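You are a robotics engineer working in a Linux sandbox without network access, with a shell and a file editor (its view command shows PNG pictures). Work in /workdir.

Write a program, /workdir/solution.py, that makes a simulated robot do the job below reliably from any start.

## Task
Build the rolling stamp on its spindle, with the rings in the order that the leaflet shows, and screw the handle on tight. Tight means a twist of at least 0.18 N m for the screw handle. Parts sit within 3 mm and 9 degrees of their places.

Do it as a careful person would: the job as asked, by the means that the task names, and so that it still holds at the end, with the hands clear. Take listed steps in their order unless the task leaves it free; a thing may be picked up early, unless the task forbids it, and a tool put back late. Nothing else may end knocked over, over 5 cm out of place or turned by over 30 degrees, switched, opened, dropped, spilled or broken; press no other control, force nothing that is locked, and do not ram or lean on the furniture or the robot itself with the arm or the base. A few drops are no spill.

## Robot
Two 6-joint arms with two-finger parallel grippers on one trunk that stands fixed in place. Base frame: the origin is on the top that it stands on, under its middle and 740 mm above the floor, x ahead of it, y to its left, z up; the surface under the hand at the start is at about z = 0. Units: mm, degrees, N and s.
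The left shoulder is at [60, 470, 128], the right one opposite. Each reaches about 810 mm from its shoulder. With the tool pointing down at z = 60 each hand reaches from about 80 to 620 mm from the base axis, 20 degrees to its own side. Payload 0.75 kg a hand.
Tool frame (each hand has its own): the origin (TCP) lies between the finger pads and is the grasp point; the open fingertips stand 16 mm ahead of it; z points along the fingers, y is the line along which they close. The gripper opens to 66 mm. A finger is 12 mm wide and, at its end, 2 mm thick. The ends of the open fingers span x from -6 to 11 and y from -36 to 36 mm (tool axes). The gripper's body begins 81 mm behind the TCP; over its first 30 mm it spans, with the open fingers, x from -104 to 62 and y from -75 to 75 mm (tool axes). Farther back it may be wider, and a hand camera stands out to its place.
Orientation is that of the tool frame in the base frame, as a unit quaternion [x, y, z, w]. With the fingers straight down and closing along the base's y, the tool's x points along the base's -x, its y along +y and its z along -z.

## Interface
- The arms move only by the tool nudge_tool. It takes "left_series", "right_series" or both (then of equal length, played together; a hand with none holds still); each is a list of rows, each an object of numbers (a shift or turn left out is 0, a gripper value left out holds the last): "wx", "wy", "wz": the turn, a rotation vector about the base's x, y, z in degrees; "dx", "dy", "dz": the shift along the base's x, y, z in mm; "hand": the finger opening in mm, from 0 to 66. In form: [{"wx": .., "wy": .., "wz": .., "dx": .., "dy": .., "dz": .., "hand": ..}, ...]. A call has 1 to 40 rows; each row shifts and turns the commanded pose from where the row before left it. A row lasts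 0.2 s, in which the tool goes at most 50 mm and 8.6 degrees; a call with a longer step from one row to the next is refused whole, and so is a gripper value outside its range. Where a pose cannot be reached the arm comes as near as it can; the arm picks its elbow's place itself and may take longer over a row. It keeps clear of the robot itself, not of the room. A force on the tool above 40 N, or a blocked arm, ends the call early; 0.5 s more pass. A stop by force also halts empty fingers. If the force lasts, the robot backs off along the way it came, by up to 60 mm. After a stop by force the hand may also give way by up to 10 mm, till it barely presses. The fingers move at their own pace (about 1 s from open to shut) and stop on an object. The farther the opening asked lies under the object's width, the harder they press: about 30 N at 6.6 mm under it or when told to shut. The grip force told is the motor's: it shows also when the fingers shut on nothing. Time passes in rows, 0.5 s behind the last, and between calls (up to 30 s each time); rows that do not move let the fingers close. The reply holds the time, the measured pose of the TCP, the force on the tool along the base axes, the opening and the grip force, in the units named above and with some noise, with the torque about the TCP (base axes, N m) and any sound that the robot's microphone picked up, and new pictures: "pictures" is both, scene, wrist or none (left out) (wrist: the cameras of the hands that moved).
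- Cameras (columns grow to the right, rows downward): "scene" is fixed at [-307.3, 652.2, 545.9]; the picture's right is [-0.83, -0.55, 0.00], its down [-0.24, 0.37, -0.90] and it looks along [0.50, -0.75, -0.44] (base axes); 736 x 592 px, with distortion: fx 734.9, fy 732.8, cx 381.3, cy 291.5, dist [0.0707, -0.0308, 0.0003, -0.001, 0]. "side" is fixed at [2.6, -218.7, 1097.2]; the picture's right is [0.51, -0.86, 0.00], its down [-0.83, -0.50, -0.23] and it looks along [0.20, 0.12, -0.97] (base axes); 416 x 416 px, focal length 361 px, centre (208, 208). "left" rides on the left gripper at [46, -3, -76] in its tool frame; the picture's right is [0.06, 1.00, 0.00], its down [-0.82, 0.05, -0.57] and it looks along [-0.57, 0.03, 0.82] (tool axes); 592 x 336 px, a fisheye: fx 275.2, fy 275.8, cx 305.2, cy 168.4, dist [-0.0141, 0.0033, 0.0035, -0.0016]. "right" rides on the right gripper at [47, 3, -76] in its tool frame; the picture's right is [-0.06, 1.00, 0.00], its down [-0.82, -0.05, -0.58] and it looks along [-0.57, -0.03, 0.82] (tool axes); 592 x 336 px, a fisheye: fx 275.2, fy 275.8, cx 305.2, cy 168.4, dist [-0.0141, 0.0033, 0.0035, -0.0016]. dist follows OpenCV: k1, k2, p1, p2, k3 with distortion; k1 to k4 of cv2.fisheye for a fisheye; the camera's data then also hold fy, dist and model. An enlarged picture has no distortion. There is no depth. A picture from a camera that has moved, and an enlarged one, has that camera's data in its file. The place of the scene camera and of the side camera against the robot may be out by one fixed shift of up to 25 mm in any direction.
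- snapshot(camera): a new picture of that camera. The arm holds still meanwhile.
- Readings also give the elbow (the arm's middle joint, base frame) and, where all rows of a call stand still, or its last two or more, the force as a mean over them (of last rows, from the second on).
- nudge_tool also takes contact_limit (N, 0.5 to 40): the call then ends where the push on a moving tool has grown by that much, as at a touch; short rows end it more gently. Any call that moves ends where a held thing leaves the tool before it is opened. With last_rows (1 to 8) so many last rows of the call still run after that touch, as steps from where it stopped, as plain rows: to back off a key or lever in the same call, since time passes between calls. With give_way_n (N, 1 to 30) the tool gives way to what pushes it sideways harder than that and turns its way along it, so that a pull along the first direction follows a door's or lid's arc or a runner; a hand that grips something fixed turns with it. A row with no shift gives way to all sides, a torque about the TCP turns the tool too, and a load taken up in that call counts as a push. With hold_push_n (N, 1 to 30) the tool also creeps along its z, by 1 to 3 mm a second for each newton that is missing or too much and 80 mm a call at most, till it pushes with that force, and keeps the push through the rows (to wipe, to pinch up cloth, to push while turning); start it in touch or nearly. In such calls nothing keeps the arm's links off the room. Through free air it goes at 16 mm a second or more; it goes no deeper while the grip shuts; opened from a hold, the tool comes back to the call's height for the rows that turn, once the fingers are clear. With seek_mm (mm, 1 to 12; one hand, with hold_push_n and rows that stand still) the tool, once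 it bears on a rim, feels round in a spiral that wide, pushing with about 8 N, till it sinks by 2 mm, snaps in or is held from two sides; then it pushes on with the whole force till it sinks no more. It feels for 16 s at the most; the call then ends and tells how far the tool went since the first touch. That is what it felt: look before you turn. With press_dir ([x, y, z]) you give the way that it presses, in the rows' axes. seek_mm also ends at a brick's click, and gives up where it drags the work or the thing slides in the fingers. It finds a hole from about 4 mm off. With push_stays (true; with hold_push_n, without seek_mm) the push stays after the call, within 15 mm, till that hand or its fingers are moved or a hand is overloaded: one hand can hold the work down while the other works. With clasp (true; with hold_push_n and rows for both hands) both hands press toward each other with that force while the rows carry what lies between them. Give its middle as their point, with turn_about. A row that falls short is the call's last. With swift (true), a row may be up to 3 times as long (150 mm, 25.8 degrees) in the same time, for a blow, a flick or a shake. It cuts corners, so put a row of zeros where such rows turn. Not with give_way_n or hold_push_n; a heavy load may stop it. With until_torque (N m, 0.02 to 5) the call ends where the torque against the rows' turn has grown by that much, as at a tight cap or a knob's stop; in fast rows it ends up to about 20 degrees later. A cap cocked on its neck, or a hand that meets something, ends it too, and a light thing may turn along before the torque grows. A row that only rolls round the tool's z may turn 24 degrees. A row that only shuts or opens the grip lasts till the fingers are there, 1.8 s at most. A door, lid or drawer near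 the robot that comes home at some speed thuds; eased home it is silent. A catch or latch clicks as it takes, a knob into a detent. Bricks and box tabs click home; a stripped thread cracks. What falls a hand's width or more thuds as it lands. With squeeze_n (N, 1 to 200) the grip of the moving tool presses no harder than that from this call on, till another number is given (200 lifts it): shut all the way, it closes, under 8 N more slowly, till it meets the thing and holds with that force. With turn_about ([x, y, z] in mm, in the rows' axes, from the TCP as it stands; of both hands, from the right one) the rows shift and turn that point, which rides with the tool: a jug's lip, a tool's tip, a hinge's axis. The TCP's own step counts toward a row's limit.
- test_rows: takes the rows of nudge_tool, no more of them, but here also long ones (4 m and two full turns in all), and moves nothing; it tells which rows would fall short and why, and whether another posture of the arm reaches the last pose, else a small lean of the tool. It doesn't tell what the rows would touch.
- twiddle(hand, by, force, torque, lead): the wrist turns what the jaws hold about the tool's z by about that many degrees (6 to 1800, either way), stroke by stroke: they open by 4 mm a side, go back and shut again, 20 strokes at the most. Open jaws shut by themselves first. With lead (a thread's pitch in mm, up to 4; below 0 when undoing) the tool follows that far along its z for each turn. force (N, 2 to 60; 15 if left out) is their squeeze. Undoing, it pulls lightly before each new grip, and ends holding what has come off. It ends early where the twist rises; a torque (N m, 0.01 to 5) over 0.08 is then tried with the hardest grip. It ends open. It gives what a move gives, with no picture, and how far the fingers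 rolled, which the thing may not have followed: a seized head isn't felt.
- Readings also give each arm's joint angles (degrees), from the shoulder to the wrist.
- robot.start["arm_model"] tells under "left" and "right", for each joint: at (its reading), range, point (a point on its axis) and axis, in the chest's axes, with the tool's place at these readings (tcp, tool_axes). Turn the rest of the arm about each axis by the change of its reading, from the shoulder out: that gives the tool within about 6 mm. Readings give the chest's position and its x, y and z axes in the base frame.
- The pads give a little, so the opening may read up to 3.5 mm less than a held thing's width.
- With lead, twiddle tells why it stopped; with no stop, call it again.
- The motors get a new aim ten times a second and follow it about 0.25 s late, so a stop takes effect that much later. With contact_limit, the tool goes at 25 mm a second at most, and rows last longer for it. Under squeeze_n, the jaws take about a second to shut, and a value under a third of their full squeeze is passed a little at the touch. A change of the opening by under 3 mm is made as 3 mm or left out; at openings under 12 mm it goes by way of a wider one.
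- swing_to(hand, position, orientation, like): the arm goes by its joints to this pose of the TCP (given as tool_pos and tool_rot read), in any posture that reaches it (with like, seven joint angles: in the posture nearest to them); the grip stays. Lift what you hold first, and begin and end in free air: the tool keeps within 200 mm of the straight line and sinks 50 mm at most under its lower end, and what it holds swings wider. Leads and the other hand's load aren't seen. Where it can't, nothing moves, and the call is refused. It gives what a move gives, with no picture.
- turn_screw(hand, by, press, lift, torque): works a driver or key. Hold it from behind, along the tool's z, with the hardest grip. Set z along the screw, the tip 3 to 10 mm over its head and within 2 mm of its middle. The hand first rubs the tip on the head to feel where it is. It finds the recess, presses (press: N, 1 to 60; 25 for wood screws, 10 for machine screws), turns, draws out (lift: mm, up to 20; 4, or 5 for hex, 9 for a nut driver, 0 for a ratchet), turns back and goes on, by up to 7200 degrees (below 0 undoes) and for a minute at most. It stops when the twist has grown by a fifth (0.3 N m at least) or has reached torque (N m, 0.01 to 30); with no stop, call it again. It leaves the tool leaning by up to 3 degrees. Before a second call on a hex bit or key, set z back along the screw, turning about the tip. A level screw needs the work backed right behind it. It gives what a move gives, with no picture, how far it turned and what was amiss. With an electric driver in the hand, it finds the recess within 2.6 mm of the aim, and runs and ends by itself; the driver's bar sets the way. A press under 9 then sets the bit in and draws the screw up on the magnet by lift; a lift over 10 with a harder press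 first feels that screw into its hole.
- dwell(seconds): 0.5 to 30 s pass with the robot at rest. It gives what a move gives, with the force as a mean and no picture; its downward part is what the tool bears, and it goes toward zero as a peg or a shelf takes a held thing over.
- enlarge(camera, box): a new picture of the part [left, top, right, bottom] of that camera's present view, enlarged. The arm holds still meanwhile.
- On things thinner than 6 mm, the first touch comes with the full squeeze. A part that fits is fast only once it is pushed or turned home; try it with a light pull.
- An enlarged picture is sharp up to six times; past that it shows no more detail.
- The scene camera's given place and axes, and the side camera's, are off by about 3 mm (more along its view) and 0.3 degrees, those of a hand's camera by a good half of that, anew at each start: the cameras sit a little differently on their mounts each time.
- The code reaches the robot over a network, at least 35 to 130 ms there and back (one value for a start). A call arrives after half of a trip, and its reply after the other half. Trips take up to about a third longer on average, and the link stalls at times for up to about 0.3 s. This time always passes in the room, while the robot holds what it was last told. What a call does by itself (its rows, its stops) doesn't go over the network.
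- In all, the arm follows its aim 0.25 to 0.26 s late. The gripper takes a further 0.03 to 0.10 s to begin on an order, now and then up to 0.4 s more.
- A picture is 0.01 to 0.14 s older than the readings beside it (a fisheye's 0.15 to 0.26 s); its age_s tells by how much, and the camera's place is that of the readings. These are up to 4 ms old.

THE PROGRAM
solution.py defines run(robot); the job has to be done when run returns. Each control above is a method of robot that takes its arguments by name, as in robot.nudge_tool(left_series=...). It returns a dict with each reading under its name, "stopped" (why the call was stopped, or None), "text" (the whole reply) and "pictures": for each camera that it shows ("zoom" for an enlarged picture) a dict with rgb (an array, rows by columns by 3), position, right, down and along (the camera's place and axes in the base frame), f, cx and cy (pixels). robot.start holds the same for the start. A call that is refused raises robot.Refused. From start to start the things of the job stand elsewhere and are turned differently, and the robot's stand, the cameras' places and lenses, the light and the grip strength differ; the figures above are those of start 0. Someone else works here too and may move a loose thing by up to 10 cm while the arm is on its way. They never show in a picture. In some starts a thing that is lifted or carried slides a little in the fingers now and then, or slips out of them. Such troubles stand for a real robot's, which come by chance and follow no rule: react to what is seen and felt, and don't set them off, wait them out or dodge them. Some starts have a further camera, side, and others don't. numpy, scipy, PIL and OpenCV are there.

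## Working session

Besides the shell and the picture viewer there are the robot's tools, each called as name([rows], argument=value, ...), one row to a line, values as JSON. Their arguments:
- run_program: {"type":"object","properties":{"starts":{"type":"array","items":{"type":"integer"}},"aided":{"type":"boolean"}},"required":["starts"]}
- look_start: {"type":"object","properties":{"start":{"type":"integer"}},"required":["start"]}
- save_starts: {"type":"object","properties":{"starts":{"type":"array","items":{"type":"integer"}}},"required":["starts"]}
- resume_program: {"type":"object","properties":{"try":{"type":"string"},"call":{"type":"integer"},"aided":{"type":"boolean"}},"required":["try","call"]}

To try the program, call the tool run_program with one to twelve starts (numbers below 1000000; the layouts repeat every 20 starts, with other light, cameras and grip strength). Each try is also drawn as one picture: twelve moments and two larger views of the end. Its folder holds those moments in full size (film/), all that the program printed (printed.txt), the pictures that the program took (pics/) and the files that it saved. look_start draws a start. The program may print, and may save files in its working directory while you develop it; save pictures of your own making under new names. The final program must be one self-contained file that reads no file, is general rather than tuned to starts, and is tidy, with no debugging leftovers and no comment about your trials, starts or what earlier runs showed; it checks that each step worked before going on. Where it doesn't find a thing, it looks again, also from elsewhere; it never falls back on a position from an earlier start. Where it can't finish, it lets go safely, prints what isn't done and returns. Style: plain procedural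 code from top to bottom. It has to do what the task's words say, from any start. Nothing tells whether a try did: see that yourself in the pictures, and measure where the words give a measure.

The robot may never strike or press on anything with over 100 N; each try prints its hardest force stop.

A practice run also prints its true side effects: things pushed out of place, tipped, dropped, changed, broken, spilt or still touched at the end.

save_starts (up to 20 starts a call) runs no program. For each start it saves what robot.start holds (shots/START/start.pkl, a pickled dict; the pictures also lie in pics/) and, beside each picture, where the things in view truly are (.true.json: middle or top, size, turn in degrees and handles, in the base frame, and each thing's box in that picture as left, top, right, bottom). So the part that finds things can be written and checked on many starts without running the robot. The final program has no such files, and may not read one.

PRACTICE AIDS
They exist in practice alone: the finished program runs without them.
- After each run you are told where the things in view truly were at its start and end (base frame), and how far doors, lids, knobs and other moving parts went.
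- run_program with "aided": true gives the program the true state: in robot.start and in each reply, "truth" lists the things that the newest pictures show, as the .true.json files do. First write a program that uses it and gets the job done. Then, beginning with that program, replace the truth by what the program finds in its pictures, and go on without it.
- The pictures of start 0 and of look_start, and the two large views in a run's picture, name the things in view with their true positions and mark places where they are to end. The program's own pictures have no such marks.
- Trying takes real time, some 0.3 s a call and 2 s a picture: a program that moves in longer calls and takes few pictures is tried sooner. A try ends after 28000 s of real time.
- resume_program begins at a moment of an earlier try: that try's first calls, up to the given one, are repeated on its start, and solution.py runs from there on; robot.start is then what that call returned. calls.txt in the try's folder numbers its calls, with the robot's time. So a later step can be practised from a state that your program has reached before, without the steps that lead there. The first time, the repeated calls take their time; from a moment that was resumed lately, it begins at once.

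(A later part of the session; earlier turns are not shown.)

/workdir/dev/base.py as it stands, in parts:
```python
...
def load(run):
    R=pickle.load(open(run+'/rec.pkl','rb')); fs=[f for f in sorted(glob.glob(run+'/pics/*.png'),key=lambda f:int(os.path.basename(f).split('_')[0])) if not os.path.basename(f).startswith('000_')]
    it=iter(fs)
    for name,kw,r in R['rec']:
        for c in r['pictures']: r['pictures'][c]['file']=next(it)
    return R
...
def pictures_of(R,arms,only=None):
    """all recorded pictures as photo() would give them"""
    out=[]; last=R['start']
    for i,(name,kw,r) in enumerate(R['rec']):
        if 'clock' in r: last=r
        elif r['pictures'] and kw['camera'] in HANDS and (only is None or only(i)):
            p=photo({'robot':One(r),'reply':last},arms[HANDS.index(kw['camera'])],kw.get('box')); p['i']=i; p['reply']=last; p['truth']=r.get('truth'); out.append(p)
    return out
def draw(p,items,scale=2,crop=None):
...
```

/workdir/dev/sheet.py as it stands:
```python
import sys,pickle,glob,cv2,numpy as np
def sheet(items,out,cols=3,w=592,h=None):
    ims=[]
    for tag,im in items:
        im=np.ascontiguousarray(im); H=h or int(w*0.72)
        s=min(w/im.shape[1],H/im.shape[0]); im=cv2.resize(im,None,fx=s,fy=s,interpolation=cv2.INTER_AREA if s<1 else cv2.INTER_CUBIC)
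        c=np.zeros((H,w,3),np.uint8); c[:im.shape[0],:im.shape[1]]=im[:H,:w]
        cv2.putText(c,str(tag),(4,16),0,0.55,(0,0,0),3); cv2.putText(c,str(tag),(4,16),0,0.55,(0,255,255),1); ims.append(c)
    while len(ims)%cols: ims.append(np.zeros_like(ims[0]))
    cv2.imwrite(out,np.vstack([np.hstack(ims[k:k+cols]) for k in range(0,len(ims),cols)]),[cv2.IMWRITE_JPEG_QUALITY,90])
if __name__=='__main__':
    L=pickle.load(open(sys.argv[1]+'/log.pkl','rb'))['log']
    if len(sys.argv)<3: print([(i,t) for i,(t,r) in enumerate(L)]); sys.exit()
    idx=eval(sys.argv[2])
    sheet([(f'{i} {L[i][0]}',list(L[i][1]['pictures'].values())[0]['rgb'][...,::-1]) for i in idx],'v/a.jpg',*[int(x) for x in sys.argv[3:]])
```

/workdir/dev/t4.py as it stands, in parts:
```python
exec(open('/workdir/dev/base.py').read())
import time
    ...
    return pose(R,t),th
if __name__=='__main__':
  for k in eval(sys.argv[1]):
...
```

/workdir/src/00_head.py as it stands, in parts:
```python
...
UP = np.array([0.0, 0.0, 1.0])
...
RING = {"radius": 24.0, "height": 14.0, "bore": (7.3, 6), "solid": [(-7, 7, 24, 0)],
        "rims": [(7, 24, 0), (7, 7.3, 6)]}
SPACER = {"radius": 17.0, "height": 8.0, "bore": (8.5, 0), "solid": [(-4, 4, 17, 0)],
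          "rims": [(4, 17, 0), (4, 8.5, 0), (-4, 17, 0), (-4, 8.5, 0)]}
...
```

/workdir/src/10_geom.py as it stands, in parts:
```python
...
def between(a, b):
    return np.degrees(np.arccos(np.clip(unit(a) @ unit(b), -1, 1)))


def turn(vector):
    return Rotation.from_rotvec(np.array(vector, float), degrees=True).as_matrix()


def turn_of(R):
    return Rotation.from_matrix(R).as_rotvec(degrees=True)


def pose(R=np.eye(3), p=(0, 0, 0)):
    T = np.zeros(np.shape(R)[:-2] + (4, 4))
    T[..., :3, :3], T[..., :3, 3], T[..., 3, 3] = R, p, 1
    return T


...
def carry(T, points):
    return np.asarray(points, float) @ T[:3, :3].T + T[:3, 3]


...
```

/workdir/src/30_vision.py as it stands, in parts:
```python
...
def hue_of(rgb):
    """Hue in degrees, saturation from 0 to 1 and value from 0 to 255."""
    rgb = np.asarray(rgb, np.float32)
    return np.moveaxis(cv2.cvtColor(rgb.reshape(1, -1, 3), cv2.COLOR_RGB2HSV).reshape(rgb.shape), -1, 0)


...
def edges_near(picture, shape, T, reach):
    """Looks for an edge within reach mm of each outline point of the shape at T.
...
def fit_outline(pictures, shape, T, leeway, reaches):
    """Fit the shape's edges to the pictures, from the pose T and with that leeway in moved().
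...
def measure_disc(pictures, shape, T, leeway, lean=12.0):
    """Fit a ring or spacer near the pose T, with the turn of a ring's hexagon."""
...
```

```bash
cd /workdir; cat > dev/t9.py <<'EOF'
exec(open('/workdir/dev/base.py').read())
def opened(run):
    R=load(run); arms=R['keep']['arms'][0][1]
    for a in arms: a['free']=None
    P=pictures_of(R,arms)[20:]; W=R['keep']['world'][0][1]
    for part in W['loose']: part['shape']=RING if part['shape']['height']==14 else SPACER
    for p,(i,t) in zip(P,R['keep']['pic']): p['tag']=t[0]
    return R,arms,P,W
def tune(make,x,pics,T,leeway,steps=(0.5,0.2,0.08)):
    def score(x,T):
        sh=make(x); T,m=fit_outline(pics,sh,T,leeway,(0.8,0.5))
        f=[edges_near(p,sh,T,0.5) for p in pics]
        return np.concatenate([np.minimum(s,8)*np.exp(-(o/1.2)**2) for o,s,_,_ in f]).mean(),T
    x=np.array(x,float); best,T=score(x,T)
    for st in steps:
        for rep in range(2):
            for j in range(len(x)):
                for sg in (1,-1):
                    while True:
                        y=x.copy(); y[j]+=sg*st; s,T2=score(y,T)
                        if s>best: best,x,T=s,y,T2
                        else: break
    return x,T,best
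def handle_shape(x):
    r,fl,ap,top=x
    return {"solid":[(-33,-33+fl,r,0),(-33+fl,33,ap,6)],"rims":[(-33,r,0),(-33+fl,r,0),(top,ap,6),(33,ap-(33-top),6)],"walls":[(-33,-33+fl,r,0),(-33+fl,top,ap,6)]}
def shaft_shape(x):
    ap,z1,ap2,z2,rs,z3=x
    return {"solid":[(79,z1,ap,6),(z1,z2,ap2,6),(z2,z3,rs,0)],"rims":[(z2,ap2,6),(z3,rs,0)],"walls":[(130,z1,ap,6),(z2,z3,rs,0)]}
if __name__=='__main__':
  items=[]
  for k in (42,46):
    R,arms,P,W=opened(f'runs/012_start{k}')
    H=[p for p in P if p['tag']=='handle']; h=R['keep']['handle'][0][1]
    fits=[]
    for yaw in range(0,360,20):
        T=pose(turn([0,0,yaw])@turn([0,95,0])@turn([0,0,30]),h+UP*3); fits.append(fit_outline(H[:3],handle_shape([22,6,13,31]),T,[15,15,3,20,20,20],(12,8,5,3,2,1)))
    T,m=max(fits,key=lambda f:f[1]); print([round(f[1],2) for f in fits])
    x,T,b=tune(handle_shape,[22,6,13,31],H,T,[3,3,3,5,5,5]); print('handle',x,b,T[:3,3],T[:3,:3].T)
    items+=[('',draw(p,[(handle_shape(x),T,'')],1)) for p in H[:4]]
    S=[p for p in P if p['tag'] in ('tip',)]
    T=pose(turn([0,0,W['yaw']]),[*W['spindle'],0]); T,m=fit_outline(S,shaft_shape([7,195,5.5,203,3,214]),T,[2,2,.3,.3,.3,3],(2,1.5,1))
    x,T2,b=tune(shaft_shape,[7,195,5.5,203,3,214],S,T,[2,2,.01,.3,.3,3]); print('shaft',x,b,carry(T2,UP*205)[:2]-W['spindle'],turn_of(T2[:3,:3]),W['yaw'])
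    items+=[('',draw(p,[(shaft_shape(x),T2,'')],1)) for p in S[:2]]
    for p,part in zip([p for p in P if p['tag']=='disc'],[q for q in W['loose'] if q['pose'][1,3]>=-60]):
        sh=part['shape']; m=measure_disc([p],sh,part['pose'],3)
        mk=lambda x:{**sh,'bore':(x[0],sh['bore'][1]),'rims':[sh['rims'][0],(sh['height']/2,x[0],sh['bore'][1])]}
        x,T,b=tune(mk,[sh['bore'][0]],[p],m['pose'],[3,3,3,10,10,10],(0.2,0.05))
        print('  ',sh['height'],round(hue_of(part['colour'])[0].item()),'bore',x,'match %.2f'%m['match'],'d',T[:3,3]-part['pose'][:3,3],'z %.1f'%T[2,3],'tilt %.1f'%between(T[:3,2],UP))
  sheet(items,'v/a.jpg',4,480,480)
EOF
python3 dev/t9.py
```

```text
[np.float64(0.06), np.float64(0.04), np.float64(0.02), np.float64(0.03), np.float64(0.07), np.float64(0.09), np.float64(0.19), np.float64(0.1), np.float64(0.06), np.float64(0.05), np.float64(0.03), np.float64(0.03), np.float64(0.03), np.float64(0.03), np.float64(0.08), np.float64(0.33), np.float64(0.36), np.float64(0.07)]
handle [21.7  6.  13.3 30.8] 3.0974668384146637 [ 379.51 -252.6    28.27] [[ 0.01  0.13 -0.99]
 [ 0.82  0.57  0.09]
 [ 0.57 -0.81 -0.1 ]]
shaft [  7.   195.3    5.   202.8    3.   214.18] 4.448421438052637 [0.26 0.22] [ 0.32 -0.16  0.58] 0.5
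   14.0 277 bore [7.45] match 0.99 d [0.1  0.91 0.  ] z 16.0 tilt 0.2
   14.0 115 bore [7.45] match 0.96 d [-0.12  0.63  0.22] z 16.4 tilt 0.1
   14.0 25 bore [7.45] match 1.00 d [-0.2  -0.12  0.59] z 16.5 tilt 0.1
   8.0 76 bore [8.25] match 0.97 d [-2.82  4.23  4.23] z 17.4 tilt 0.3
   14.0 5 bore [7.45] match 1.00 d [0.03 0.09 0.99] z 17.0 tilt 0.3
   14.0 221 bore [7.45] match 1.00 d [0.04 0.65 0.52] z 16.5 tilt 0.2
   14.0 48 bore [7.45] match 1.00 d [-0.02  1.15  0.03] z 16.1 tilt 0.2
[np.float64(0.19), np.float64(0.06), np.float64(0.05), np.float64(0.03), np.float64(0.03), np.float64(0.03), np.float64(0.03), np.float64(0.06), np.float64(0.5), np.float64(0.51), np.float64(0.08), np.float64(0.06), np.float64(0.05), np.float64(0.02), np.float64(0.01), np.float64(0.04), np.float64(0.05), np.float64(0.06)]
handle [21.5   6.   13.   30.88] 3.29466637813081 [ 442.65 -242.83   28.99] [[ 0.04 -0.86 -0.5 ]
 [-0.09 -0.5   0.86]
 [-1.    0.01 -0.1 ]]
shaft [  7.   195.     5.3  203.2    3.   214.12] 3.9765732402067426 [1.03 0.87] [ 0.   -0.05  0.48] 0.5
   14.0 120 bore [7.45] match 0.98 d [ 1.54  0.54 -0.17] z 16.2 tilt 0.1
   14.0 4 bore [7.45] match 1.00 d [1.17 0.55 0.36] z 16.3 tilt 0.1
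   14.0 222 bore [7.45] match 1.00 d [1.07 0.22 0.44] z 16.3 tilt 0.2
   14.0 273 bore [7.45] match 0.99 d [1.17 0.23 0.08] z 16.2 tilt 0.1
   14.0 47 bore [7.45] match 1.00 d [ 0.9   0.84 -0.19] z 16.1 tilt 0.1
   14.0 30 bore [7.3] match 0.00 d [0. 0. 0.] z 6.9 tilt 0.9/workdir/dev/t9.py:13: RuntimeWarning: Mean of empty slice.
  return np.concatenate([np.minimum(s,8)*np.exp(-(o/1.2)**2) for o,s,_,_ in f]).mean(),T
numpy/_core/_methods.py:144: RuntimeWarning: invalid value encountered in scalar divide
  ret = ret.dtype.type(ret / rcount)
```

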